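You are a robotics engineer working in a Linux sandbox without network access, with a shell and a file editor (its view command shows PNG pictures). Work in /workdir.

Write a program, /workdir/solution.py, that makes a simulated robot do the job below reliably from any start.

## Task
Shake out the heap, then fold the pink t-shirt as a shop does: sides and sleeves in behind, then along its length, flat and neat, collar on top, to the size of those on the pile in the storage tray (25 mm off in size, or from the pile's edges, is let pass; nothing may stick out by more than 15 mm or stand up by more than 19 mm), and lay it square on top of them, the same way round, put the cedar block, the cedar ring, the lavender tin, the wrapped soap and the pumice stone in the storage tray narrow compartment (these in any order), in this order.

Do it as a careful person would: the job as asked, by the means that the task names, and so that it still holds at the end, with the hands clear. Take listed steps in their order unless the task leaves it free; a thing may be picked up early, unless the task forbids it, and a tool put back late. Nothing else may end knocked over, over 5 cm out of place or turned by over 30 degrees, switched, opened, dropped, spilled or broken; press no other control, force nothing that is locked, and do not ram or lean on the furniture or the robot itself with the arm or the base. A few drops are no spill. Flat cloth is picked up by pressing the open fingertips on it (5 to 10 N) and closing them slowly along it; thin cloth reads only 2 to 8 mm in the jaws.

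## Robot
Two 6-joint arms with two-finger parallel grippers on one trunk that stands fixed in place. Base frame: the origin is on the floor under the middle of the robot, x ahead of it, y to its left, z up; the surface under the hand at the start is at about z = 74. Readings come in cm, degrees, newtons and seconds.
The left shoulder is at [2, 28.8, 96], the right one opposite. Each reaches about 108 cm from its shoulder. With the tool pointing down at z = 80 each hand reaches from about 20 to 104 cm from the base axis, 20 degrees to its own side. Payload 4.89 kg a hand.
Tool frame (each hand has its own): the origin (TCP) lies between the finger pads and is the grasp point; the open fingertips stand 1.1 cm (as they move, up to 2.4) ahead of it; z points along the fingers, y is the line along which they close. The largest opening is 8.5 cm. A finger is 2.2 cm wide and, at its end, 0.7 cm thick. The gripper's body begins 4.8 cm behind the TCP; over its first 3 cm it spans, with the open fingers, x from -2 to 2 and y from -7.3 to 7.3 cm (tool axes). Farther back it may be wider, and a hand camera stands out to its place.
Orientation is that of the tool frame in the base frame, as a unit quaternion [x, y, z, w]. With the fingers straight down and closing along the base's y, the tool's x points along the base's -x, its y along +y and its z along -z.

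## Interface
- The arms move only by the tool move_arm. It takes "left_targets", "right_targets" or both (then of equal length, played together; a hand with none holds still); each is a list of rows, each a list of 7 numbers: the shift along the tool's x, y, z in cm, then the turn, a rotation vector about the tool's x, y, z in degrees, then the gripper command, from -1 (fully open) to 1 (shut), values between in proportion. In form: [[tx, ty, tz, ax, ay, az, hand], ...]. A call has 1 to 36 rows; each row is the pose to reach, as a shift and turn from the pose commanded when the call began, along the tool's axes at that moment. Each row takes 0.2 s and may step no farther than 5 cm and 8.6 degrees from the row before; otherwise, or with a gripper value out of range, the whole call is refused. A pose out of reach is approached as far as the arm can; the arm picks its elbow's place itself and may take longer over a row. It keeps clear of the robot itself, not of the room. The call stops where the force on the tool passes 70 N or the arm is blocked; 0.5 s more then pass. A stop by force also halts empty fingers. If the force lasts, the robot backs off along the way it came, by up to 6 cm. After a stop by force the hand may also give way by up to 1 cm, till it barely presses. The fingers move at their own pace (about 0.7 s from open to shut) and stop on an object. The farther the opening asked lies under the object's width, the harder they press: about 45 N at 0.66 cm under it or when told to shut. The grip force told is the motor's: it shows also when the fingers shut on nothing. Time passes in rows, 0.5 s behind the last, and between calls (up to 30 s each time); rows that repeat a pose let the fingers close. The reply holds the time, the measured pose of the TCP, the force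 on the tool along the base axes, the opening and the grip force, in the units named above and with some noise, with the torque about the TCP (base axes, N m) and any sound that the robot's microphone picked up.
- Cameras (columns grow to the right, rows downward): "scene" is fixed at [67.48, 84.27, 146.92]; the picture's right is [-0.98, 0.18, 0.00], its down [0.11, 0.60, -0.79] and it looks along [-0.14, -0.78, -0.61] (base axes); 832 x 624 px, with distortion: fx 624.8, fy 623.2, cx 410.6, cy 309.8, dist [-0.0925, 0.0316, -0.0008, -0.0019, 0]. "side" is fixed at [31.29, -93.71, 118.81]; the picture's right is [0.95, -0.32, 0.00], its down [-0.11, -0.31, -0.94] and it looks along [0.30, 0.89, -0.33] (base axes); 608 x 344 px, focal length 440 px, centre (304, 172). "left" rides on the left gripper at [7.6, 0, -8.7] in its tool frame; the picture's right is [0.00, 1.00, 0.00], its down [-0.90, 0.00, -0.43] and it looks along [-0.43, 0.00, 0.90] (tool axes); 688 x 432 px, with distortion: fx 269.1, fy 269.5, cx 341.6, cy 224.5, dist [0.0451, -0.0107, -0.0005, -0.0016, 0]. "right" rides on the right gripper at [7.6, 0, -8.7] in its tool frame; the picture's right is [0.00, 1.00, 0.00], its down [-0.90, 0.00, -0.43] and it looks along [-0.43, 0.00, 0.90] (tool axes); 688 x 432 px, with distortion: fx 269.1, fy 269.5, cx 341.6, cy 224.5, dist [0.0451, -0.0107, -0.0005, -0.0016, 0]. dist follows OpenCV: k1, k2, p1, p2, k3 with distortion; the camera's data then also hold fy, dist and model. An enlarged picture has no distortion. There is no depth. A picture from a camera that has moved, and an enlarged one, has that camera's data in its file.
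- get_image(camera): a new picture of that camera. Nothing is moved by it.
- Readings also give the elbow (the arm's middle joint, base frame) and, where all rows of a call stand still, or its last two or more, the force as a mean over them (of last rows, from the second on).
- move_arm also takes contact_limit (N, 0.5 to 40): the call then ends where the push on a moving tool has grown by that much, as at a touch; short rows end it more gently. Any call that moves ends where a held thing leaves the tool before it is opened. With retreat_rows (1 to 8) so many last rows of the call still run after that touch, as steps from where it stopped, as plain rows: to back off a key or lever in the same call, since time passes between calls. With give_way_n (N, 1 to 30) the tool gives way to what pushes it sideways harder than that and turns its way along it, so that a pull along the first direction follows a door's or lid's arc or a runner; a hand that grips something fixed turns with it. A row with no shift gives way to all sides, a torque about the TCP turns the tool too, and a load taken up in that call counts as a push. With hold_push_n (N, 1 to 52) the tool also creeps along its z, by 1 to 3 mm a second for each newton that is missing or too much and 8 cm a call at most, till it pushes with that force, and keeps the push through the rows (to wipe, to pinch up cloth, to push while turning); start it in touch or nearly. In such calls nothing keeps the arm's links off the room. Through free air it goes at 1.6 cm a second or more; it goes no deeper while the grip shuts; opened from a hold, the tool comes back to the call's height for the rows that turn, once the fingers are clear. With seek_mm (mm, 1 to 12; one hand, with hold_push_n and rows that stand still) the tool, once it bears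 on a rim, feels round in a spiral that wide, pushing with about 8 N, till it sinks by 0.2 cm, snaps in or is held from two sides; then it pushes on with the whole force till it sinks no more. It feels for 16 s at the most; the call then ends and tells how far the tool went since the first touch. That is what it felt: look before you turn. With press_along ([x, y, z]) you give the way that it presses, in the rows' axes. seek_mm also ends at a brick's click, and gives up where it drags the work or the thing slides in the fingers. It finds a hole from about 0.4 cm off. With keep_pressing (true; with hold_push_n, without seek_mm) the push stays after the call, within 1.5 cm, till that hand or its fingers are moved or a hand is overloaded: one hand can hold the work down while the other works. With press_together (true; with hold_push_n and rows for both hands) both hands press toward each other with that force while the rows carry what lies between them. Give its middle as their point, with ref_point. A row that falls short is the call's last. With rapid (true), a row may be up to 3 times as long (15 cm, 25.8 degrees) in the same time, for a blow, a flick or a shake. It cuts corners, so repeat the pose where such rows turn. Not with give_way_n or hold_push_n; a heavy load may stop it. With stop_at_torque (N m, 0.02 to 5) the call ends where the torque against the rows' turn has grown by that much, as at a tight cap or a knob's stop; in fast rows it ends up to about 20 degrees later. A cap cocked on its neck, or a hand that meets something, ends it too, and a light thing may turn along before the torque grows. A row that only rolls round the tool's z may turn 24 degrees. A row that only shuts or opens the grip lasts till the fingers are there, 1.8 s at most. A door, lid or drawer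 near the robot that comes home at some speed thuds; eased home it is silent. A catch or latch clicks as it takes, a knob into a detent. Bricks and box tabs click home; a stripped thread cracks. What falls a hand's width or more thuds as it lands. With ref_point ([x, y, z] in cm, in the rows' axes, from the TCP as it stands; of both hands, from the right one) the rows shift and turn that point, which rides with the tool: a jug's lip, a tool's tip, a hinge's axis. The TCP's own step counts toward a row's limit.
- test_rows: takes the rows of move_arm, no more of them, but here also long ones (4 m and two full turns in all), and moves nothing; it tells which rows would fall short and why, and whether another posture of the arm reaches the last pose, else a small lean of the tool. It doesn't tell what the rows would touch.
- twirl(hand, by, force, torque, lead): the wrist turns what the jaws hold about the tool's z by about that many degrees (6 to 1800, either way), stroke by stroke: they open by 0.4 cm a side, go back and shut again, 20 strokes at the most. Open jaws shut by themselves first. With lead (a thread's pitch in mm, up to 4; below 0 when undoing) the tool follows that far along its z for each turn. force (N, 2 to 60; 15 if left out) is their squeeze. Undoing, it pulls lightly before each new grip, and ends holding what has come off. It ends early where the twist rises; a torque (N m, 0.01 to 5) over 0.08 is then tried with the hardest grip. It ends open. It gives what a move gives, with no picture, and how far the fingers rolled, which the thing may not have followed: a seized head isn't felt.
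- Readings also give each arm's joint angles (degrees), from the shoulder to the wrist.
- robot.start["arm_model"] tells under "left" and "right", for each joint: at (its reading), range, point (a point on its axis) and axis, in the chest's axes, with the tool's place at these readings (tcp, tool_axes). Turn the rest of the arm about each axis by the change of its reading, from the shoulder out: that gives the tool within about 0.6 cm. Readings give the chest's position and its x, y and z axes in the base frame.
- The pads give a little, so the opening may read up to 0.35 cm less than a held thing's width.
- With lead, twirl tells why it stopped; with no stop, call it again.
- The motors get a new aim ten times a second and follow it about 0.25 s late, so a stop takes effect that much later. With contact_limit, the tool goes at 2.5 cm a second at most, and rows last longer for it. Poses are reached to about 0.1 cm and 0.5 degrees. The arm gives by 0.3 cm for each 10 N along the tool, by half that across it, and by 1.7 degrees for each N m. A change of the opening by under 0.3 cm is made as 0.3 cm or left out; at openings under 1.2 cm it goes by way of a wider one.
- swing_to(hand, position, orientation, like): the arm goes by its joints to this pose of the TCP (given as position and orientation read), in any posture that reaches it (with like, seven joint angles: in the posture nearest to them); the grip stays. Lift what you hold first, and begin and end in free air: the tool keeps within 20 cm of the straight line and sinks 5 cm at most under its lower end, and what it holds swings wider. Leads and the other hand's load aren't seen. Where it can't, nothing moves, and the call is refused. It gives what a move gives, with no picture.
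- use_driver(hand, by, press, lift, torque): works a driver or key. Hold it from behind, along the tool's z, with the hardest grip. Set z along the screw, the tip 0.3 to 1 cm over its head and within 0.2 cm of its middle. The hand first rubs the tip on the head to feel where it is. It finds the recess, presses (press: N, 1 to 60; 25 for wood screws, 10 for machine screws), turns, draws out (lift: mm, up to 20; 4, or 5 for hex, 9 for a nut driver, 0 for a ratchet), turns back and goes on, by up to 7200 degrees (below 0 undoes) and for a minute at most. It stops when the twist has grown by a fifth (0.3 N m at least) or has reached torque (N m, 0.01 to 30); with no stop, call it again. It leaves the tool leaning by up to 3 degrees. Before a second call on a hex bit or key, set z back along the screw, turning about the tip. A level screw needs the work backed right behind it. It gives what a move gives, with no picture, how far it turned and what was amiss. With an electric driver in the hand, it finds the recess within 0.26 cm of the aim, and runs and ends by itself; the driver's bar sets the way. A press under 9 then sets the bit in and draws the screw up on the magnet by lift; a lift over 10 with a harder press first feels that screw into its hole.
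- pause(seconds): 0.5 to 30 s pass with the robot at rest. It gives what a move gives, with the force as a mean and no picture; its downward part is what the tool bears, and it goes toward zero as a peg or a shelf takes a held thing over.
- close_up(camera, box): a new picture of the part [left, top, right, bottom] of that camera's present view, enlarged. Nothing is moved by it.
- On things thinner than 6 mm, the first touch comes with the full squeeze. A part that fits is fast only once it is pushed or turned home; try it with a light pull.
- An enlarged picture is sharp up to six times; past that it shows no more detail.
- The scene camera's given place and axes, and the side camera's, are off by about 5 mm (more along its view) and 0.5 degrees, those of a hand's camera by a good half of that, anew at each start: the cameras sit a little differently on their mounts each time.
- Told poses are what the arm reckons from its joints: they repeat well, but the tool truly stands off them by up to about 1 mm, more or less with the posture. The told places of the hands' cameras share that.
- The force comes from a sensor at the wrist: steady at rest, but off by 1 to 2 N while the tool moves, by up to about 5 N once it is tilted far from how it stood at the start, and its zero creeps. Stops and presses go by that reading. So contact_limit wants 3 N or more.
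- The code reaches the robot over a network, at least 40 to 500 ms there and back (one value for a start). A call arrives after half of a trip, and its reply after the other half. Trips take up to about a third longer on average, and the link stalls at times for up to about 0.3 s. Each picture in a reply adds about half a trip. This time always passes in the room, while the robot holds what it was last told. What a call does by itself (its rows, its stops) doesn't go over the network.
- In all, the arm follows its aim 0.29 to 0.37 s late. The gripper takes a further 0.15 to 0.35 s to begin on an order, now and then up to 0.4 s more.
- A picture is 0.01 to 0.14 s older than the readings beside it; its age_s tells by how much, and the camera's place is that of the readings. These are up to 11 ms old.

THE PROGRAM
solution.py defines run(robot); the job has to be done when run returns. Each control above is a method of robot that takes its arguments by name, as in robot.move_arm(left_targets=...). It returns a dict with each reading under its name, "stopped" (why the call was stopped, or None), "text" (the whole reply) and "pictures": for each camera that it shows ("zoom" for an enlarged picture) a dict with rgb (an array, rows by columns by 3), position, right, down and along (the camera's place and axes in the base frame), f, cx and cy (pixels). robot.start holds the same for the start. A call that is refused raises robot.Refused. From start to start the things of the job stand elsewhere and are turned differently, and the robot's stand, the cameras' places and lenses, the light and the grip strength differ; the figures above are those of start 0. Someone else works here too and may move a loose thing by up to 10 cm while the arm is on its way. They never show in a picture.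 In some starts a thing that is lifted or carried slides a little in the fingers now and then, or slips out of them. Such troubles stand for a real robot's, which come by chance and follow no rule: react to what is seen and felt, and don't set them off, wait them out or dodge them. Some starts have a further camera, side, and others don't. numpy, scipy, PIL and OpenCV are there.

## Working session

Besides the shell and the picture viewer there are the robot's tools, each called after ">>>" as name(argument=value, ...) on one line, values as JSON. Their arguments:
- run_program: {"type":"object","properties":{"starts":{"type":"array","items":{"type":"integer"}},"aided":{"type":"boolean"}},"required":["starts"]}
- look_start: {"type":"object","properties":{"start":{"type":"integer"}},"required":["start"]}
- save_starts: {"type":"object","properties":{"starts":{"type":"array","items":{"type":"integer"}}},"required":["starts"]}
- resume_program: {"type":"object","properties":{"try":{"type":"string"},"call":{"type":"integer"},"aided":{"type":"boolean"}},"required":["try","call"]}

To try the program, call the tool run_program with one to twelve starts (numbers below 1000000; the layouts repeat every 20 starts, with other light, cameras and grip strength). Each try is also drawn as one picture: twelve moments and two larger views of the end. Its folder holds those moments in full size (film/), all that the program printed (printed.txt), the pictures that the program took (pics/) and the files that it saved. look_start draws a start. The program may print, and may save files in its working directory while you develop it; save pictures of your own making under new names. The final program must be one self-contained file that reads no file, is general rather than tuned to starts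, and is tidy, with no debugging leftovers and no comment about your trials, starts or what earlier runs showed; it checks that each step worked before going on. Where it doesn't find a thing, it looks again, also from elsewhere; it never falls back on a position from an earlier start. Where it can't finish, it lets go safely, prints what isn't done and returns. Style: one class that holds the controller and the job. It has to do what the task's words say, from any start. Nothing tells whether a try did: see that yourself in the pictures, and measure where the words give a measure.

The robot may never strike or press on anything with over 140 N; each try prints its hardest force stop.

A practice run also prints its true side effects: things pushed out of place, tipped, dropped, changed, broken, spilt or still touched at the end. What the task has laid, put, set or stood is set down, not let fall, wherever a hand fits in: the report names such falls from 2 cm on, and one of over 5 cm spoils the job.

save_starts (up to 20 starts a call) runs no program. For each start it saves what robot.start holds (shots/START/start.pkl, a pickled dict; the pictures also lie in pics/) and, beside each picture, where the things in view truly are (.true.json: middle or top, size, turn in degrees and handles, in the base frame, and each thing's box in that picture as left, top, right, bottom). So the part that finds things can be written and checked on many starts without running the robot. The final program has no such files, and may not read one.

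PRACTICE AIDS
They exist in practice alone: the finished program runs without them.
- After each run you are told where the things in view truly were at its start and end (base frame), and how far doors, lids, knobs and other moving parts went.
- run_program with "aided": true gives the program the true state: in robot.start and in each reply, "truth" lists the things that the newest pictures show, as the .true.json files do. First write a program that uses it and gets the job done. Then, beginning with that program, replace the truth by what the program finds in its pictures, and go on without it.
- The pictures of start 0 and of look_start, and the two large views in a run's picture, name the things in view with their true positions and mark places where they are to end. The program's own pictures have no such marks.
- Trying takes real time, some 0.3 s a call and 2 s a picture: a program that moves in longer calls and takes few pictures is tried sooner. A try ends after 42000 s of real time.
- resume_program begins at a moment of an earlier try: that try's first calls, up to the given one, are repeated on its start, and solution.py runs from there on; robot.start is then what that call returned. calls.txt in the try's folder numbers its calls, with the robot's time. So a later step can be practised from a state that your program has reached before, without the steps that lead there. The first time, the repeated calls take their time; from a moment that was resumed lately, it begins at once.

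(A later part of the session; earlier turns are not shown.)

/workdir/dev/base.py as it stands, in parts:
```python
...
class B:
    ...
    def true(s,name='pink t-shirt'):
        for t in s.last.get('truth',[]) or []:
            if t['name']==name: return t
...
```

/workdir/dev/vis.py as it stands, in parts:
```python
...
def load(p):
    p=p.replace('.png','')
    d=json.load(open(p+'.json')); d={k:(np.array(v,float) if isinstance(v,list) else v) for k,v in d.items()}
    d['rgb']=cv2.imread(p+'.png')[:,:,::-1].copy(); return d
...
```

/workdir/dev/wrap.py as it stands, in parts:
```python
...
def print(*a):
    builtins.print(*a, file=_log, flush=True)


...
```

```bash
cd /workdir; sed -n 1060,1425p dev/main.py
```

```text
        nape = self.to_world(top, (NAPE[0] - COLLAR[2][0], 0))
        before = self.to_world(self.fit_collar(mask, points, nape, strip[2])[0], NAPE)
        gap = self.to_local(self.tray, self.to_world(hem, [(0, half), (0, -half)]))[:, 1].min() - TRAY_SIZE[1] / 2
        depth = self.pinch_edge(lambda inside, lean: self.abreast(hem, inside, half, TABLE + 0.2, lean, True),
                                5.0, 0.45, outside=min(0.7, gap - 2.3))
        flap = size[0] - self.size[0] - depth
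        drag = max(top[1] - max(self.near + 9.0, self.tray_edge + self.size[0] + 3.5), 0.0)
        crease = np.array([*self.to_world(hem, (depth + flap - drag, 0)), strip[2]])
        half += 0.4
        self.move({**self.abreast(crease, drag - flap + 2.5, half, TABLE + 9), "pace": 2.5},
                  {**self.abreast(crease, 2.5 - flap, half, TABLE + 9), "pace": 3.0},
                  {**self.abreast(crease, -0.6 * flap, half, TABLE + 0.7 * flap), "pace": 3.0},
                  {**self.abreast(crease, -0.1 * flap, half, TABLE + 0.85 * flap), "pace": 3.0},
                  {**self.abreast(crease, 0.35 * flap, half, TABLE + 0.65 * flap), "pace": 3.0}, {"rows": 2})
        mask, points = self.cloth_in([self.photo("right")])
        after = before - drag * self.heading(strip[2])
        if mask is not None:
            collar, miss = self.fit_collar(mask, points, after, strip[2])
            after = self.to_world(collar, NAPE) if miss < 0.45 else after
        top[:2] += after - before
        end = max(flap - self.size[0] - 2.5 * LOOP, -8.2 - depth / 2)  # the next grip has to reach the hem
        lean = np.interp(top[1] - self.near, (9, 14), (-25, -15))
        self.move({**self.abreast(top, end - 7, half, TABLE + 8, lean + 5), "pace": 3.0},
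                  {**self.abreast(top, end - 2, half, TABLE + 3.5, lean), "pace": 2.0},
                  {**self.abreast(top, end, half, TABLE + 2.0, lean), "pace": GENTLE})
        self.release(SIDE, 3.0)

    def fold(self, hem, shoulder):
        """Fold the flat shirt, sides first; gives its place, its size, its mask and its grid."""
        place = np.array([self.near + 21, self.middle, 90.0])
        self.fold_first_side(hem, shoulder)
        self.fold_second_side(place, *self.view_cloth()[:2])
        self.fold_hem(*self.measure_folded(place, COLLAR[2][0] + 1))
        return self.measure_folded(place, self.size[0])

    # ---------------------------------------------------------------- the pile

    def lay_on_pile(self, bundle, size, mask, points):
        """Pick the folded shirt up by its shoulders and hem, and lay it on the pile face up, its fold first."""
        edge, half = self.end_of(bundle, points[mask], 1)
        self.travel(**self.abreast(edge, -5, half, TABLE + 18))
        depth = self.pinch_edge(lambda inside, lean: self.abreast(edge, -inside, half, TABLE + 0.4, -lean, True),
                                OPEN, 0.8, outside=0.3)
        hang = self.to_local(bundle, edge)[0] - depth + size[0] / 2
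        start = np.array([*self.to_world(edge, (-depth - 0.8 * hang, 0)), edge[2]])
        first = self.to_world(self.pile, (1.2 - size[0] / 2, -self.to_local(bundle, edge)[1] / 2))
        end = np.array([*first, self.wrap(self.pile[2] + 180, 360, edge[2])])
        high, half = PILE_TOP + hang + 4, half + 0.3
        legs = [{**self.abreast(start, 0.6 * hang, half, TABLE + 0.4 * hang), "pace": 2.5},
                {**self.abreast(start, 0, half, high), "pace": 3.5}]
        for part in np.sin(np.linspace(0, np.pi / 2, 19)[1:]) ** 2:
            legs.append({**self.abreast(start + (end - start) * part, 0, half, high), "pace": 2 * SWIFT})
        self.move(*legs, {"rows": 3})
        legs = [{**self.abreast(end, 0, half, PILE_TOP + hang + 1), "pace": 2.0}]
        for part in np.linspace(0, 1, 15)[1:]:
            z = PILE_TOP + hang + 1 - (hang - 1) * part
            legs.append(self.abreast(end, -hang * part, half, z, 25 * part))
        self.move(*legs)
        self.release(SIDE, 4.0)

    def draw_shoulders(self, shorts):
        """Press shut fingertips on the shoulders and draw each toward its place, to take up curl and slack."""
        line = np.array([*self.to_world(self.pile, (self.size[0] / 2 - SHOULDER_DROP, 0)), self.pile[2] + 180])

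        def at(part, z):
            behind = {hand: short + 2.2 - part * np.clip(short - 0.4, 0, 3) for hand, short in shorts.items()}
            return {hand: self.abreast(line, behind[hand], 10.0, PILE_TOP + z)[hand] for hand in SIDE}

        self.move({**at(0, 20), "open": dict.fromkeys(SIDE, SHUT), "pace": SWIFT}, at(0, 4),
                  {**at(0, 0.9), "pace": 1.0})
        self.move({"rows": 4}, {**at(1, 0.9), "rows": 7}, {}, hold_push_n=4)
        self.move({**{hand: self.raised(hand, 6) for hand in SIDE}, "pace": 2.0})

    def pat_fold(self):
        """Press the round fold of the shirt on the pile flat with the open fingertips."""
        line = np.array([*self.to_world(self.pile, (8.3 - self.size[0] / 2, 0)), self.pile[2] + 180])

        def at(z):
            return self.abreast(line, 0, 9.0, PILE_TOP + z)

        self.move({**at(20), "open": dict.fromkeys(SIDE, 6.0), "pace": SWIFT}, at(7))
        self.move({**at(0), "pace": 0.5}, contact_limit=8, may_stop=True)
        self.move({"rows": 3}, {**at(7), "pace": 2.0})

    def view_pile(self):
        """The uppermost shirt in the tray: its points in the pile's own axes, and their heights."""
        aside = self.pose("left", (48, self.middle - 15), max(TABLE + 25, self.now("left")[2]), self.now("left")[3])
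        self.move({"left": aside, "right": self.raised("right", 6), "pace": SWIFT})
        pictures = []
        for side in (3.5, -3.5):
            self.travel(right=self.camera_over("right", self.pile[:2] + (side, side + 1), 58, back=9.5))
            pictures.append(self.photo("right"))
        return self.read_pile(pictures)

    def read_pile(self, pictures):
        local = self.grid((-26, 26), (-22, 22))
        points = self.to_world(self.pile, local)
        heights, scores = self.relief(pictures, points, np.arange(TABLE, PILE_TOP + 9, 0.25), 6)
        tops = [self.top_shirt(picture, points, PILE_TOP + 1) for picture in pictures]
        if any(top is None for top in tops):
            raise RuntimeError("no shirt is seen in the tray")
        heights = TABLE + cv2.medianBlur((4 * (heights - TABLE) * (scores > 0.5)).astype("u1"), 7) / 4
        return local[tops[0] & tops[1]], heights[tops[0] & tops[1]]

    def judge_pile(self, level):
        """How far the laid shirt's shoulders fall short of the pile's, its worst other edge, and its highest hump."""
        def reach(axis, end, stations):
            return np.array([(end * cloth[np.abs(cloth[:, 1 - axis] - station) < 0.5, axis]).max(initial=0.0)
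                             for station in stations])

        cloth, heights = self.view_pile()
        length, width = self.size / 2
        inner = (np.abs(cloth) < (length - 3, width - 2)).all(1)
        if inner.sum() < 8 * self.size.prod() or np.median(heights[inner]) < level + 0.9:
            raise RuntimeError("the shirt has not come to lie on the pile")
        edges = [reach(0, -1, (-9, 0, 9)) - length, *(reach(1, end, (-13, -4, 5)) - width for end in (1, -1))]
        edges.append([max(np.percentile((np.abs(cloth) - (length, width)).max(1), 99.7), 0.0)] * 3)
        hump = np.percentile(heights[inner], 99) - np.median(heights[inner])
        cloth = cloth[heights > level + 0.7]
        centre = (reach(1, 1, (2, 5, 8)) - reach(1, -1, (2, 5, 8))).mean() / 2
        shorts = {hand: length - SHOULDER_DROP - reach(0, 1, centre + side * np.array([11.0, 12.0])).max()
                  for hand, side in SIDE.items()}
        return shorts, np.abs(edges).max(), hump

    def neaten(self, level):
        """Draw the shoulders of the shirt on the pile into place and pat it flat; tells whether it can be left so."""
        shorts, askew, hump = self.judge_pile(level)
        for enough in (1.2, 2.0, 2.6):
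            if enough < max(shorts.values()) < 9 and askew < 3.5:
                self.draw_shoulders(shorts)
                shorts, askew, hump = self.judge_pile(level)
        if hump > 1.2 and askew < 3.5:
            self.pat_fold()
            shorts, askew, hump = self.judge_pile(level)
        return max(*shorts.values(), askew) < 3.2 and hump < 2.4

    def take_back(self, level):
        """If the shirt lies on the pile, lift it off and lay it out on the table again."""
        cloth, heights = self.view_pile()
        inner = (np.abs(cloth) < self.pile_size / 2 - 4).all(1) & (heights > level + 0.9)
        if inner.sum() > 1000:
            best = np.linalg.norm(cloth[inner] - cloth[inner].mean(0), axis=1).argmin()
            spot, z = self.to_world(self.pile, cloth[inner][best]), PILE_TOP + (heights[inner][best] - level) / 2
            self.travel(left=self.rest("left"))
            self.pinch({"right": self.touch("right", spot, INWARD["right"], z)}, 6.0)
            self.move({"right": self.raised("right", 30)})
            self.unravel(self.take_lowest("right", bunched=True), 2)

    def do_shirt(self):
        """Shake out, fold and lay the shirt, starting afresh from however it lies after a step that went wrong."""
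        level = None  # of the bare pile, from when the shirt is carried there
        for _ in range(8):
            try:
                if level is not None:
                    self.take_back(level)
                    level = None
                folded = self.fold(*self.shake_out())
                self.find_pile()
                level = np.median(self.view_pile()[1])
                self.lay_on_pile(*folded)
                if self.neaten(level):
                    self.undone.remove("the t-shirt")
                    return
                print("folding the shirt: it does not lie neatly on the pile")
            except (RuntimeError, ValueError) as trouble:
                print("folding the shirt:", trouble)
                self.let_go()
            if self.readings["clock"] > PATIENCE:
                break
        raise RuntimeError("the shirt could not be folded and laid on the pile")

    # ---------------------------------------------------------------- the small things

    @property
    def compartment(self):
        return np.array([*self.to_world(self.tray, (0, COMPARTMENT_OFFSET)), self.tray[2]])

    def beyond(self, name, place, points):
        """How far points lie outside a thing that stands at a place."""
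        _, length, width, _ = THINGS[name]
        local = np.abs(self.to_local(place, points))
        if length == width:
            return np.linalg.norm(local, axis=-1) - length / 2
        return (local - (length / 2, width / 2)).max(-1)

    def spot_thing(self, name, picture, centre, reach):
        """The best match for a thing within reach of centre: its score, its place, and the level that it stands on."""
        look, length, width, height = THINGS[name]
        cell = 0.12
        points = self.grid(centre[0] + np.array([-reach, reach]), centre[1] + np.array([-reach, reach]), cell)
        tones = self.tones([picture], points, BOARD_TOP + height)
        inside = self.within(self.compartment, COMPARTMENT_SIZE, points, -0.4)
        possible = (points[..., 0] > self.near + 1) & (points[..., 0] < self.far - 1)
        if look == "cream":
            possible &= inside | ~self.within(self.tray, TRAY_SIZE, points, 1.0)
            possible &= self.tub is None or ~self.within(self.tub, TUB_SIZE, points, 3.0)
        likeness = self.likeness(tones, look, inside) * possible
        window = self.grid((-40, 41), (-40, 41), 1) * cell

        def match(yaw):
            beyond = self.beyond(name, np.array([0, 0, yaw]), window)
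            top = np.clip(0.5 - beyond / cell, 0, 1) * (beyond > -RING_WALL if "ring" in name else 1)
            rest = np.clip(0.5 - (beyond - 0.8) / cell, 0, 1) - top
            scores = cv2.filter2D(likeness, -1, top / top.sum() - rest / rest.sum(), borderType=cv2.BORDER_CONSTANT)
            return scores.max(), *points[np.unravel_index(scores.argmax(), scores.shape)], yaw

        best = match(self.tray[2])
        if length != width:
            best = max(map(match, max(map(match, range(0, 180, 12)))[3] + np.arange(-7.5, 8, 1.5)))
        place = np.array(best[1:])
        around = np.abs(self.beyond(name, place, points) - 1.0) < 0.5
        if self.coloured(tones, "slate")[around].mean() > 0.3:
            return best[0], place, BOARD_TOP
        return best[0], place, TRAY_FLOOR if self.within(self.tray, TRAY_SIZE, place[:2]) else TABLE

    def locate_things(self, set_down):
        """Look into the compartment, at the board and, if need be, round about; gives the places of the things.

        A thing that the hand has felt come to rest in the compartment is there, unless it is plainly seen elsewhere."""
        board = self.to_world(self.tray, (TRAY_SIZE[0] / 2 + 12, 4))
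        best = {name: (PLAIN, set_down[name]) if name in set_down else (LIKE, None) for name in THINGS}
        for count, centre in enumerate((self.compartment[:2], board, board + [0, 20], board - [0, 18], self.tray[:2])):
            self.travel(right=self.camera_over("right", centre, 38, back=9.5))
            picture = self.photo("right")
            for name in THINGS:
                best[name] = max(best[name], self.spot_thing(name, picture, centre, 23)[:2], key=lambda match: match[0])
            seen = {name: match for name, match in best.items() if match[1] is not None}
            places = {name: place for name, (score, place) in seen.items() if not any(
                better > score and np.linalg.norm(other[:2] - place[:2]) < 1.5 for better, other in seen.values())}
            if count and len(places) == len(THINGS):
                break
        return {**set_down, **places}

    def stowed(self, name, place):
        corners = self.to_world(place, self.corners(np.array(THINGS[name][1:3])))
        return self.within(self.compartment, COMPARTMENT_SIZE, corners, 0.8).all()

    def free_slot(self, name, others, way):
        """The first spot this way along the compartment with room for the fingers, else the roomiest; and its room."""
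        length, width = THINGS[name][1:3]
        slots = way * np.arange(length - COMPARTMENT_SIZE[0], COMPARTMENT_SIZE[0] - length, 0.2) / 2
        room = (COMPARTMENT_SIZE[0] - length) / 2 - np.abs(slots)
        for other, place in others.items():
            corners = self.to_local(self.compartment, self.to_world(place, self.corners(np.array(THINGS[other][1:3]))))
            low, high = corners.min(0), corners.max(0)
            if max(low[1], -high[1]) < width / 2 + 0.5:
                room = np.minimum(room, np.maximum(low[0] - slots, slots - high[0]) - length / 2)
        best = np.minimum(room, FINGER_ROOM).argmax()
        return self.to_world(self.compartment, (slots[best], 0)), room[best]

    def choose_grip(self, name, place, others, room, failures):
        """The grip that keeps the fingers clearest: its yaw, its span, and its yaw in the compartment."""
        _, length, width, _ = THINGS[name]
        lengthwise, crosswise = self.tray[2] + 90, self.tray[2]
        if length == width:
            grips = [(yaw, length, lengthwise if room > 1.4 else crosswise) for yaw in (90, 70, 110, 45, 20, 0, -25)]
        else:
            grips = [(place[2] + 90, length, lengthwise)] * int(room > 1.4) + [(place[2], width, crosswise)]

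        def clearance(grip):
            finger = self.grid((-1.1, 1.2), (grip[1] / 2 + 0.9, grip[1] / 2 + 2.2), 0.55).reshape(-1, 2)
            fingers = self.to_world(np.array([*place[:2], grip[0]]), np.vstack([finger, -finger]))
            walls = [np.abs((np.abs(self.to_local(box, fingers)) - np.divide(size, 2)).max(-1)) - 0.3
                     for box, size in ((self.tray, TRAY_SIZE), (self.compartment, COMPARTMENT_SIZE))]
            return min(1.0, np.min(walls + [self.beyond(other, at, fingers) for other, at in others.items()]))

        grips.sort(key=clearance, reverse=True)
        yaw, span, final_yaw = grips[failures // 2 % len(grips)]
        return clearance((yaw, span)), self.wrap(yaw, 180, 45), span, final_yaw

    def carry_thing(self, name, others, rough, failures):
        """Look at a thing closely, take it, and set it down lengthwise in the compartment; gives its place there."""
        self.travel(right=self.camera_over("right", rough[:2], 24, back=9.5))
        score, place, foot = self.spot_thing(name, self.photo("right"), rough, 12)
        if score < LIKE:
            raise RuntimeError("it is no longer where it was seen")
        goal, room = self.free_slot(name, others, -1 if failures % 3 == 2 else 1)
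        _, yaw, span, final_yaw = self.choose_grip(name, place, others, room, failures)
        entry, clear = self.to_world(self.compartment, (COMPARTMENT_SIZE[0] / 2 + 7, 0)), TRAY_RIM + 1.6

        def at(xy, height, angle=final_yaw):
            return {"right": self.pose("right", xy, height + 0.5 - self.drawn_in(span), angle, level=True)}

        def carry(start, end):
            self.move({**at(start[0], clear, start[1]), "pace": GENTLE}, {**at(entry, clear), "pace": 3.5},
                      {**at(end[0], clear, end[1]), "pace": 3.5}, {})
            if self.readings["right_grip_force"] < 5:
                raise RuntimeError("it has slipped out of the fingers")

        def lower(xy, height, angle):
            self.move({**at(xy, height + 1.0, angle), "pace": 0.5}, {**at(xy, height - 0.1, angle), "pace": 0.15},
                      contact_limit=5, may_stop=True)
            return self.now("right")[2] - at(xy, height)["right"][2] < 1.55

        self.move({**at(place, foot + 5, yaw), "open": {"right": span + 1.8}, "pace": SWIFT}, {})
        score, latest, _ = self.spot_thing(name, self.photo("right"), place, 8)
        if score > LIKE and np.linalg.norm(latest[:2] - place[:2]) > 1.5:
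            raise RuntimeError("it has been moved")
        self.move({**at(place, foot, yaw), "pace": 0.5}, contact_limit=8)
        self.move({"open": {"right": span - 0.45}}, {"rows": 2})
        if not span - 0.41 < self.width("right") < span + 0.9 or self.readings["right_grip_force"] < 5:
            raise RuntimeError("the fingers did not get hold of it")
        carry((place, yaw), (goal, final_yaw))
        if not lower(goal, TRAY_FLOOR, final_yaw):
            carry((goal, final_yaw), (place, yaw))
            lower(place, foot, yaw)
            raise RuntimeError("something is in its way in the compartment")
        self.move({"open": {"right": span + 0.7}}, {**at(goal, clear + 3), "pace": GENTLE})
        return np.array([*goal, self.tray[2]])

    def do_things(self):
        """Carry one thing after another, the freest first, until all are seen to lie in the compartment."""
        self.travel(left=self.rest("left"))
        if not any(self.read_tray(*view) for view in self.tray_views()):
            print("the tray's rim is partly hidden: going by where it was last seen")
        failures, set_down = dict.fromkeys(THINGS, 0), {}
        for _ in range(20):
            places = self.locate_things(set_down)
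            outside = [name for name in places if not self.stowed(name, places[name])]
            self.undone = [f"the {name}" for name in THINGS if name in outside or name not in places]
            if not outside:
                break

            def others(name):
                return {other: place for other, place in places.items() if other != name}

            def difficulty(name):
                return failures[name] - self.choose_grip(name, places[name], others(name), FINGER_ROOM, 0)[0]

            name = min(outside, key=difficulty)
            try:
                set_down.pop(name, None)
                set_down[name] = self.carry_thing(name, others(name), places[name], failures[name])
            except RuntimeError as trouble:
                print(f"putting the {name} away:", trouble)
                failures[name] += 1
                self.move({"open": {"right": min(self.opening["right"] + 1.2, OPEN)}},
                          {"right": self.raised("right", 8), "pace": GENTLE}, may_stop=True)

    # ---------------------------------------------------------------- the job

    def do_job(self):
        self.survey()
        self.clear_tub()
        self.do_shirt()
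        self.do_things()

    def withdraw(self):
        if self.tray is not None:
            self.travel(**{hand: self.rest(hand) for hand in SIDE})

    def run(self):
        for part in (self.do_job, self.return_tub, self.withdraw):
            try:
                part()
            except (RuntimeError, ValueError, self.robot.Refused) as trouble:
                print("stopped:", trouble)
                self.let_go()
        print("not done: " + ", ".join(self.undone) if self.undone else "the job is done")


def run(robot):
    ShirtJob(robot).run()
```

```bash
cd /workdir; ls runs/019_start124 | head; grep -n "T (" runs/019_start124/log.txt | tail -8 | cut -c1-400; python3 -c "
import json,glob
f=sorted(glob.glob('shots/*/pics/*scene.true.json'))[0]
for t in json.load(open(f)) if isinstance(json.load(open(f)),list) else json.load(open(f)).get('things'):
    print({k:v for k,v in t.items() if k!='box'})
" | cut -c1-420 | head -30
```

```text
calls.txt
film
film.png
log.txt
pics
printed.txt
solution.py
440:        T ([60.0 7.7 74.4] [47.4 -10.7 74.9] [71.3 -29.6 91.2] [78.8 -27.6 75.9] [78.0 -31.8 113.7]) {'centre': [71.3, -19.8, 88.7], 'top_z': 121.2, 'lies_open': 0.21}
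444:        T ([39.9 43.3 125.9] [34.8 36.6 94.2] [32.5 -18.7 99.1] [36.4 3.1 89.1] [39.9 -17.9 121.1]) {'centre': [38.0, 8.4, 109.9], 'top_z': 129.2, 'lies_open': 0.19}
445:        T ([39.9 43.3 125.9] [35.0 36.5 94.2] [34.9 -19.0 98.7] [36.7 3.2 89.5] [40.0 -17.9 121.2]) {'centre': [38.9, 8.4, 109.9], 'top_z': 129.3, 'lies_open': 0.18}
448:        T ([40.0 50.1 125.8] [37.8 34.3 95.8] [36.3 -17.1 99.0] [40.2 5.6 96.2] [40.1 -22.6 122.0]) {'centre': [39.6, 8.5, 115.2], 'top_z': 128.8, 'lies_open': 0.13}
449:        T ([39.9 50.1 125.8] [37.6 34.3 95.8] [36.3 -17.1 99.0] [40.1 5.6 96.2] [40.0 -22.6 122.0]) {'centre': [39.6, 8.4, 115.1], 'top_z': 128.8, 'lies_open': 0.13}
452:        T ([80.6 48.7 75.6] [47.9 37.8 75.2] [52.8 -17.9 75.0] [48.0 6.3 74.5] [77.1 -18.7 74.4]) {'centre': [67.2, 10.2, 74.8], 'top_z': 78.7, 'lies_open': 0.55}
453:        T ([80.6 48.8 75.5] [48.0 37.8 75.3] [52.8 -17.9 75.0] [48.0 6.3 74.5] [77.1 -18.7 74.3]) {'centre': [67.2, 10.2, 74.8], 'top_z': 78.7, 'lies_open': 0.55}
456:        T ([81.5 48.8 74.8] [47.9 37.7 75.2] [52.8 -17.9 74.9] [48.0 6.3 74.5] [76.7 -18.7 74.2]) {'centre': [67.1, 10.2, 74.7], 'top_z': 77.4, 'lies_open': 0.56}
{'name': 'pink t-shirt', 'centre': [47.7, 7.8, 78.4], 'corners': [[41.1, -6.7, 74.7], [58.5, 0.6, 75.0], [54.0, 15.3, 80.1], [38.7, 14.8, 74.3]], 'top_z': 88.4, 'own_corners': [[38.3, 7.0, 74.3], [48.7, 9.6, 74.2], [39.6, -4.8, 75.2], [40.8, 13.7, 74.1]], 'lies_open': 0.12, 'neck': [58.6, 4.6, 74.4]}
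{'name': 'cedar block', 'centre': [74.1, -26.0, 75.9], 'size': [6.0, 3.0, 2.2], 'yaw': -86.0, 'tilt': 0, 'foot_top_z': [74.8, 77.0]}
{'name': 'storage tray narrow compartment', 'top': [48.5, -23.5, 74.5], 'size': [7.8, 39.8], 'yaw': -93.0}
{'name': 'cedar ring', 'centre': [80.9, -41.0, 75.7], 'size': [4.4, 4.2, 1.8], 'yaw': -94.0, 'tilt': 0, 'foot_top_z': [74.8, 76.6]}
{'name': 'lavender tin', 'centre': [80.9, -31.0, 76.0], 'size': [4.8, 4.8, 2.4], 'yaw': -94.0, 'tilt': 0, 'foot_top_z': [74.8, 77.2]}
{'name': 'wrapped soap', 'centre': [74.1, -36.0, 75.9], 'size': [6.2, 4.0, 2.2], 'yaw': -86.0, 'tilt': 0, 'foot_top_z': [74.8, 77.0]}
{'name': 'pumice stone', 'centre': [74.1, -46.0, 76.2], 'size': [6.0, 3.8, 2.8], 'yaw': -86.0, 'tilt': 0, 'foot_top_z': [74.8, 77.6]}
{'name': 'folded pink t-shirt', 'centre': [47.3, -44.8, 77.4], 'size': [28.6, 37.2, 2.0], 'yaw': -92.0, 'tilt': 0, 'foot_top_z': [76.5, 78.4]}
{'name': 'folded pink t-shirt', 'centre': [48.2, -44.9, 75.4], 'size': [28.6, 37.2, 2.0], 'yaw': -94.0, 'tilt': 0, 'foot_top_z': [74.1, 76.7]}
{'name': 'storage tray', 'centre': [47.6, -40.5, 75.5], 'size': [43.0, 41.0, 3.0], 'yaw': -93.0, 'tilt': 0, 'foot_top_z': [74.0, 77.0]}
{'name': 'small board', 'centre': [77.5, -36.0, 74.4], 'size': [27.0, 12.5, 0.8], 'yaw': -90.0, 'tilt': 0, 'foot_top_z': [74.0, 74.8]}
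{'name': 'clothes tub', 'centre': [58.3, 32.8, 78.5], 'size': [23.2, 29.0, 9.0], 'yaw': -94.0, 'tilt': 0, 'foot_top_z': [74.0, 83.0]}
{'name': 'blue scarf', 'centre': [66.9, -72.9, 76.7], 'corners': [[58.7, -80.7, 75.6], [76.6, -80.4, 74.6], [75.5, -65.4, 77.1], [56.3, -65.8, 76.4]], 'top_z': 81.3, 'own_corners': [[73.5, -65.9, 74.4], [57.9, -66.7, 74.4], [58.3, -77.6, 74.4], [76.6, -80.4, 74.6]], 'lies_open': 0.28}
{'name': 'shallow tub', 'centre': [66.5, -73.1, 76.5], 'size': [16.0, 30.0, 5.0], 'yaw': -90.0, 'tilt': 0, 'foot_top_z': [74.0, 79.0]}
```

```bash
cd /workdir; cat dev/t26.py; cat dev/zz.py; grep -n "fold_hem\|measure_folded\|end_of\|judge_pile\|lay_on_pile\|draw_sh\|pat_fold\|good" runs/019_start124/log.txt | cut -c1-220 | head -40
```

```text
"""edges of the laid shirt against the bare pile's, same measure"""
from cases import *
from main import *
def pic(J,p): return dict(J.develop({a:b for a,b in load(p).items() if not isinstance(b,str)}),shut=False)
for d in sys.argv[1:]:
    d='runs/'+d; J=job(d); P=[p for p in photos(d) if p[0]=='view_pile']
    L=open(d+'/log.txt').read().split('> lay_on_pile')[0]
    m=re.findall(r'< measure_fold \(\[(.*?)\] \[(.*?)\]',L)[-1]; J.pile,J.pile_size=(np.array(g.split(),float) for g in m)
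    P=[P[i:i+2] for i in range(0,len(P)-1,3)][:1+len(re.findall("< judge_pile",open(d+"/log.txt").read()))]
    print(d,J.pile,J.pile_size)
    for k,(a,b) in enumerate(P):
        cloth,h=J.read_pile([pic(J,a[1]),pic(J,b[1])])
        def reach(axis,end,st): return np.array([(end*cloth[np.abs(cloth[:,1-axis]-s)<.5,axis]).max(initial=0) for s in st])
        if k==0: level=np.median(h)
        else: cloth=cloth[h>level+.7] if 0 else cloth
        l,r=reach(1,1,(-13,-4,5,11)),reach(1,-1,(-13,-4,5,11))
        if k in (0,1,len(P)-1): print('  ',k,'fold',(reach(0,-1,(9,0,-9))-J.size[0]/2).round(1),'mid',((l-r)/2).round(1),'w',(l+r).round(1),'sh',(J.size[0]/2-2.3-reach(0,1,(11.5,-11.5))).round(1),'tip',(cloth[:,0].max()-J.size[0]/2).round(1))
"""python3 dev/zz.py RUN... : top halves of the zoom pictures of the pile, a row per run"""
import sys,glob,cv2,numpy as np
sys.path.insert(0,'/workdir/dev')
from views import tile,save,label
rows=[]
for d in sys.argv[1:]:
    Z=sorted(glob.glob(f'runs/{d}/pics/*_zoom.png'))[1:5]; ims=[]
    for z in Z:
        im=cv2.imread(z)[...,::-1]; im=cv2.resize(im,(470,int(470*im.shape[0]/im.shape[1])),interpolation=cv2.INTER_AREA)
        im=np.clip(im.astype('f4')*(235/np.percentile(im,97)),0,255).astype('u1')
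        ims.append(label(np.ascontiguousarray(im[:250]),d[-3:]+' '+z.split('/')[-1][:3]))
    ims+=[np.zeros_like(ims[0])]*(4-len(ims)); rows+=ims
save('dev/o.png',tile(rows,4))
248:> fold_hem ([48.9 13.5 90.8] [69.2 28.0] <(348, 384)> <(348, 384, 2)>) 
249:> end_of ([48.9 13.5 90.8] <(30347, 2)> -1) 
250:< end_of ([49.3 -20.4 93.2] 11.1) 
251:> end_of ([48.9 13.5 90.8] <(30347, 2)> 1) 
252:< end_of ([49.0 46.0 90.8] 11.4) 
293:> lay_on_pile ([49.8 22.0 93.4] [37.1 29.6] <(348, 384)> <(348, 384, 2)>) 
294:> end_of ([49.8 22.0 93.4] <(16660, 2)> 1) 
295:< end_of ([49.2 38.2 93.4] 11.5) 
315:> judge_pile (78.2) 
325:< judge_pile ({left:2.0 right:-0.299} 1.8 1.5) 
326:> draw_shoulders ({left:2.0 right:-0.299}) 
333:> judge_pile (78.2) 
342:< judge_pile ({left:1.5 right:0.201} 1.8 1.8) 
343:> pat_fold () 
349:> judge_pile (78.2) 
358:< judge_pile ({left:1.7 right:0.201} 1.8 1.0) 
360:   good True
```

```bash
cd /workdir; ls runs | tail -30 | tr '\n' ' '; ls runs/019_start124/pics | tail -12; cat runs/019_start124/printed.txt | head -30; grep -n "T (" runs/019_start124/log.txt | sed -n '1,200p' | awk -F: '$1>310 && $1<362' | cut -c1-300
```

```text
015_start41 015_start42 015_start49 015_start55 015_start56 015_start59 016_start61 016_start63 016_start68 016_start74 016_start75 016_start79 017_start80 017_start82 017_start85 017_start87 017_start90 017_start96 018_start101 018_start103 018_start109 018_start113 018_start114 018_start117 019_start121 019_start124 019_start126 019_start128 019_start131 019_start138 242_scene.json
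242_scene.png
244_scene.json
244_scene.png
246_scene.json
246_scene.png
248_scene.json
248_scene.png
251_left.json
251_left.png
252_right.json
252_right.png
good True 373
capped laid
clock 499 real 13230
312:        T ([64.9 -43.2 79.0] [65.8 -57.3 78.5] [56.0 -45.0 79.9] [54.6 -52.8 79.9] [69.3 -50.9 78.6]) {'centre': [51.5, -50.8, 79.9], 'top_z': 83.2, 'lies_open': 0.27}
318:        T ([65.0 -43.2 79.0] [65.8 -57.3 78.5] [56.0 -45.0 79.9] [54.6 -52.8 79.9] [69.3 -50.9 78.6]) {'centre': [51.5, -50.7, 79.9], 'top_z': 82.8, 'lies_open': 0.28}
328:        T ([65.0 -43.2 79.0] [65.8 -57.3 78.5] [56.0 -45.0 79.9] [54.6 -52.8 79.9] [69.3 -50.8 78.6]) {'centre': [51.5, -50.7, 79.8], 'top_z': 82.8, 'lies_open': 0.28}
330:        T ([65.1 -43.2 79.0] [65.8 -57.3 78.5] [56.1 -45.0 79.8] [54.6 -52.8 79.9] [69.4 -50.9 78.6]) {'centre': [51.6, -50.7, 79.8], 'top_z': 82.8, 'lies_open': 0.28}
332:        T ([65.0 -43.2 78.9] [65.8 -57.3 78.5] [56.0 -45.0 79.8] [54.6 -52.8 79.9] [69.4 -50.9 78.6]) {'centre': [51.5, -50.7, 79.8], 'top_z': 82.8, 'lies_open': 0.28}
346:        T ([65.0 -43.2 78.9] [65.8 -57.3 78.5] [56.0 -45.0 79.8] [54.6 -52.7 79.9] [69.4 -50.9 78.6]) {'centre': [51.5, -50.7, 79.6], 'top_z': 81.8, 'lies_open': 0.28}
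348:        T ([65.0 -43.2 78.9] [65.8 -57.3 78.5] [56.0 -45.0 79.8] [54.6 -52.8 79.9] [69.4 -50.9 78.6]) {'centre': [51.5, -50.7, 79.7], 'top_z': 82.0, 'lies_open': 0.28}
```

```bash
cd /workdir; export PYTHONPATH=$PYTHONPATH:dev; timeout 500 python3 dev/t26.py 019_start121 019_start124 019_start126 019_start128 019_start138 | head -40
```

```text
runs/019_start121 [ 42.8 -37.9  -5.5] [36.3 27.7]
   0 fold [-1.8 -1.5 -1.5] mid [0.1 0.1 0.2 0.1] w [26.2 26.2 27.  27.2] sh [1.7 1.5] tip -1.5
   1 fold [-1.5 -1.5 -1.5] mid [-1.6 -0.9  0.  -0.2] w [29.2 29.2 29.  29. ] sh [2.  1.7] tip -2.5
   3 fold [-1.3 -1.5 -1.8] mid [-1.5 -0.8 -0.1 -0.1] w [29.5 29.5 29.2 29.2] sh [2.  1.2] tip -2.0
runs/019_start124 [ 53.  -50.6   0.7] [36.2 27.5]
   0 fold [-1.8 -1.5 -1.8] mid [0.1 0.  0.2 0.1] w [26.2 26.  27.  27.2] sh [1.7 1.7] tip -1.5
   1 fold [-1.5 -1.5 -1.8] mid [-1.1 -0.2  0.   0.1] w [28.8 29.  28.5 28.2] sh [ 2.2 -0.1] tip -1.2
   3 fold [-1.2 -1.5 -1.8] mid [-1.1 -0.2  0.1  0. ] w [28.8 29.  28.8 28.5] sh [ 1.4 -0.1] tip -1.2
runs/019_start126 [ 53.3 -38.4  -5.6] [35.7 27.3]
   0 fold [-1.8 -1.5 -1.8] mid [0.1 0.  0.  0.1] w [26.2 26.  26.5 26.8] sh [1.7 1.4] tip -1.5
   1 fold [-1.8 -1.5 -1.2] mid [0.8 0.5 0.2 0.4] w [29.  29.  28.  27.8] sh [5.9 2.9] tip -5.0
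   4 fold [-1.8 -2.5 -1.8] mid [1.2 0.8 0.4 0.2] w [28.5 29.  28.8 27.5] sh [-0.3  1.2] tip -1.2
runs/019_start128 [ 52.3 -49.9  -1.1] [36.2 27.6]
   0 fold [-1.8 -1.8 -1.8] mid [-0.2 -0.1 -0.1  0. ] w [26.  25.8 26.8 27. ] sh [1.9 1.7] tip -1.5
   1 fold [-1.8 -1.8 -1.8] mid [-0.9 -0.8 -0.9 -0.4] w [29.8 29.  28.8 29.8] sh [4.2 2.4] tip -4.5
   3 fold [-2.  -1.8 -1.8] mid [-0.6 -0.8 -0.5 -0.4] w [29.8 29.  29.5 29.8] sh [0.7 0.4] tip -1.5
runs/019_start138 [ 51.9 -37.7   3.3] [36.4 28. ]
   0 fold [-1.8 -1.6 -1.6] mid [0.  0.  0.1 0.1] w [26.5 26.5 27.2 27.2] sh [1.8 1.5] tip -2.3
   1 fold [-1.8 -1.1 -0.8] mid [-0.5 -0.6 -0.8 -1. ] w [31.  30.8 30.  29.5] sh [3.  1.8] tip -2.6
   3 fold [-1.6 -1.1 -0.8] mid [-0.5 -0.6 -0.8 -0.9] w [31.  30.8 30.  29.8] sh [1.5 0.8] tip -2.3
```

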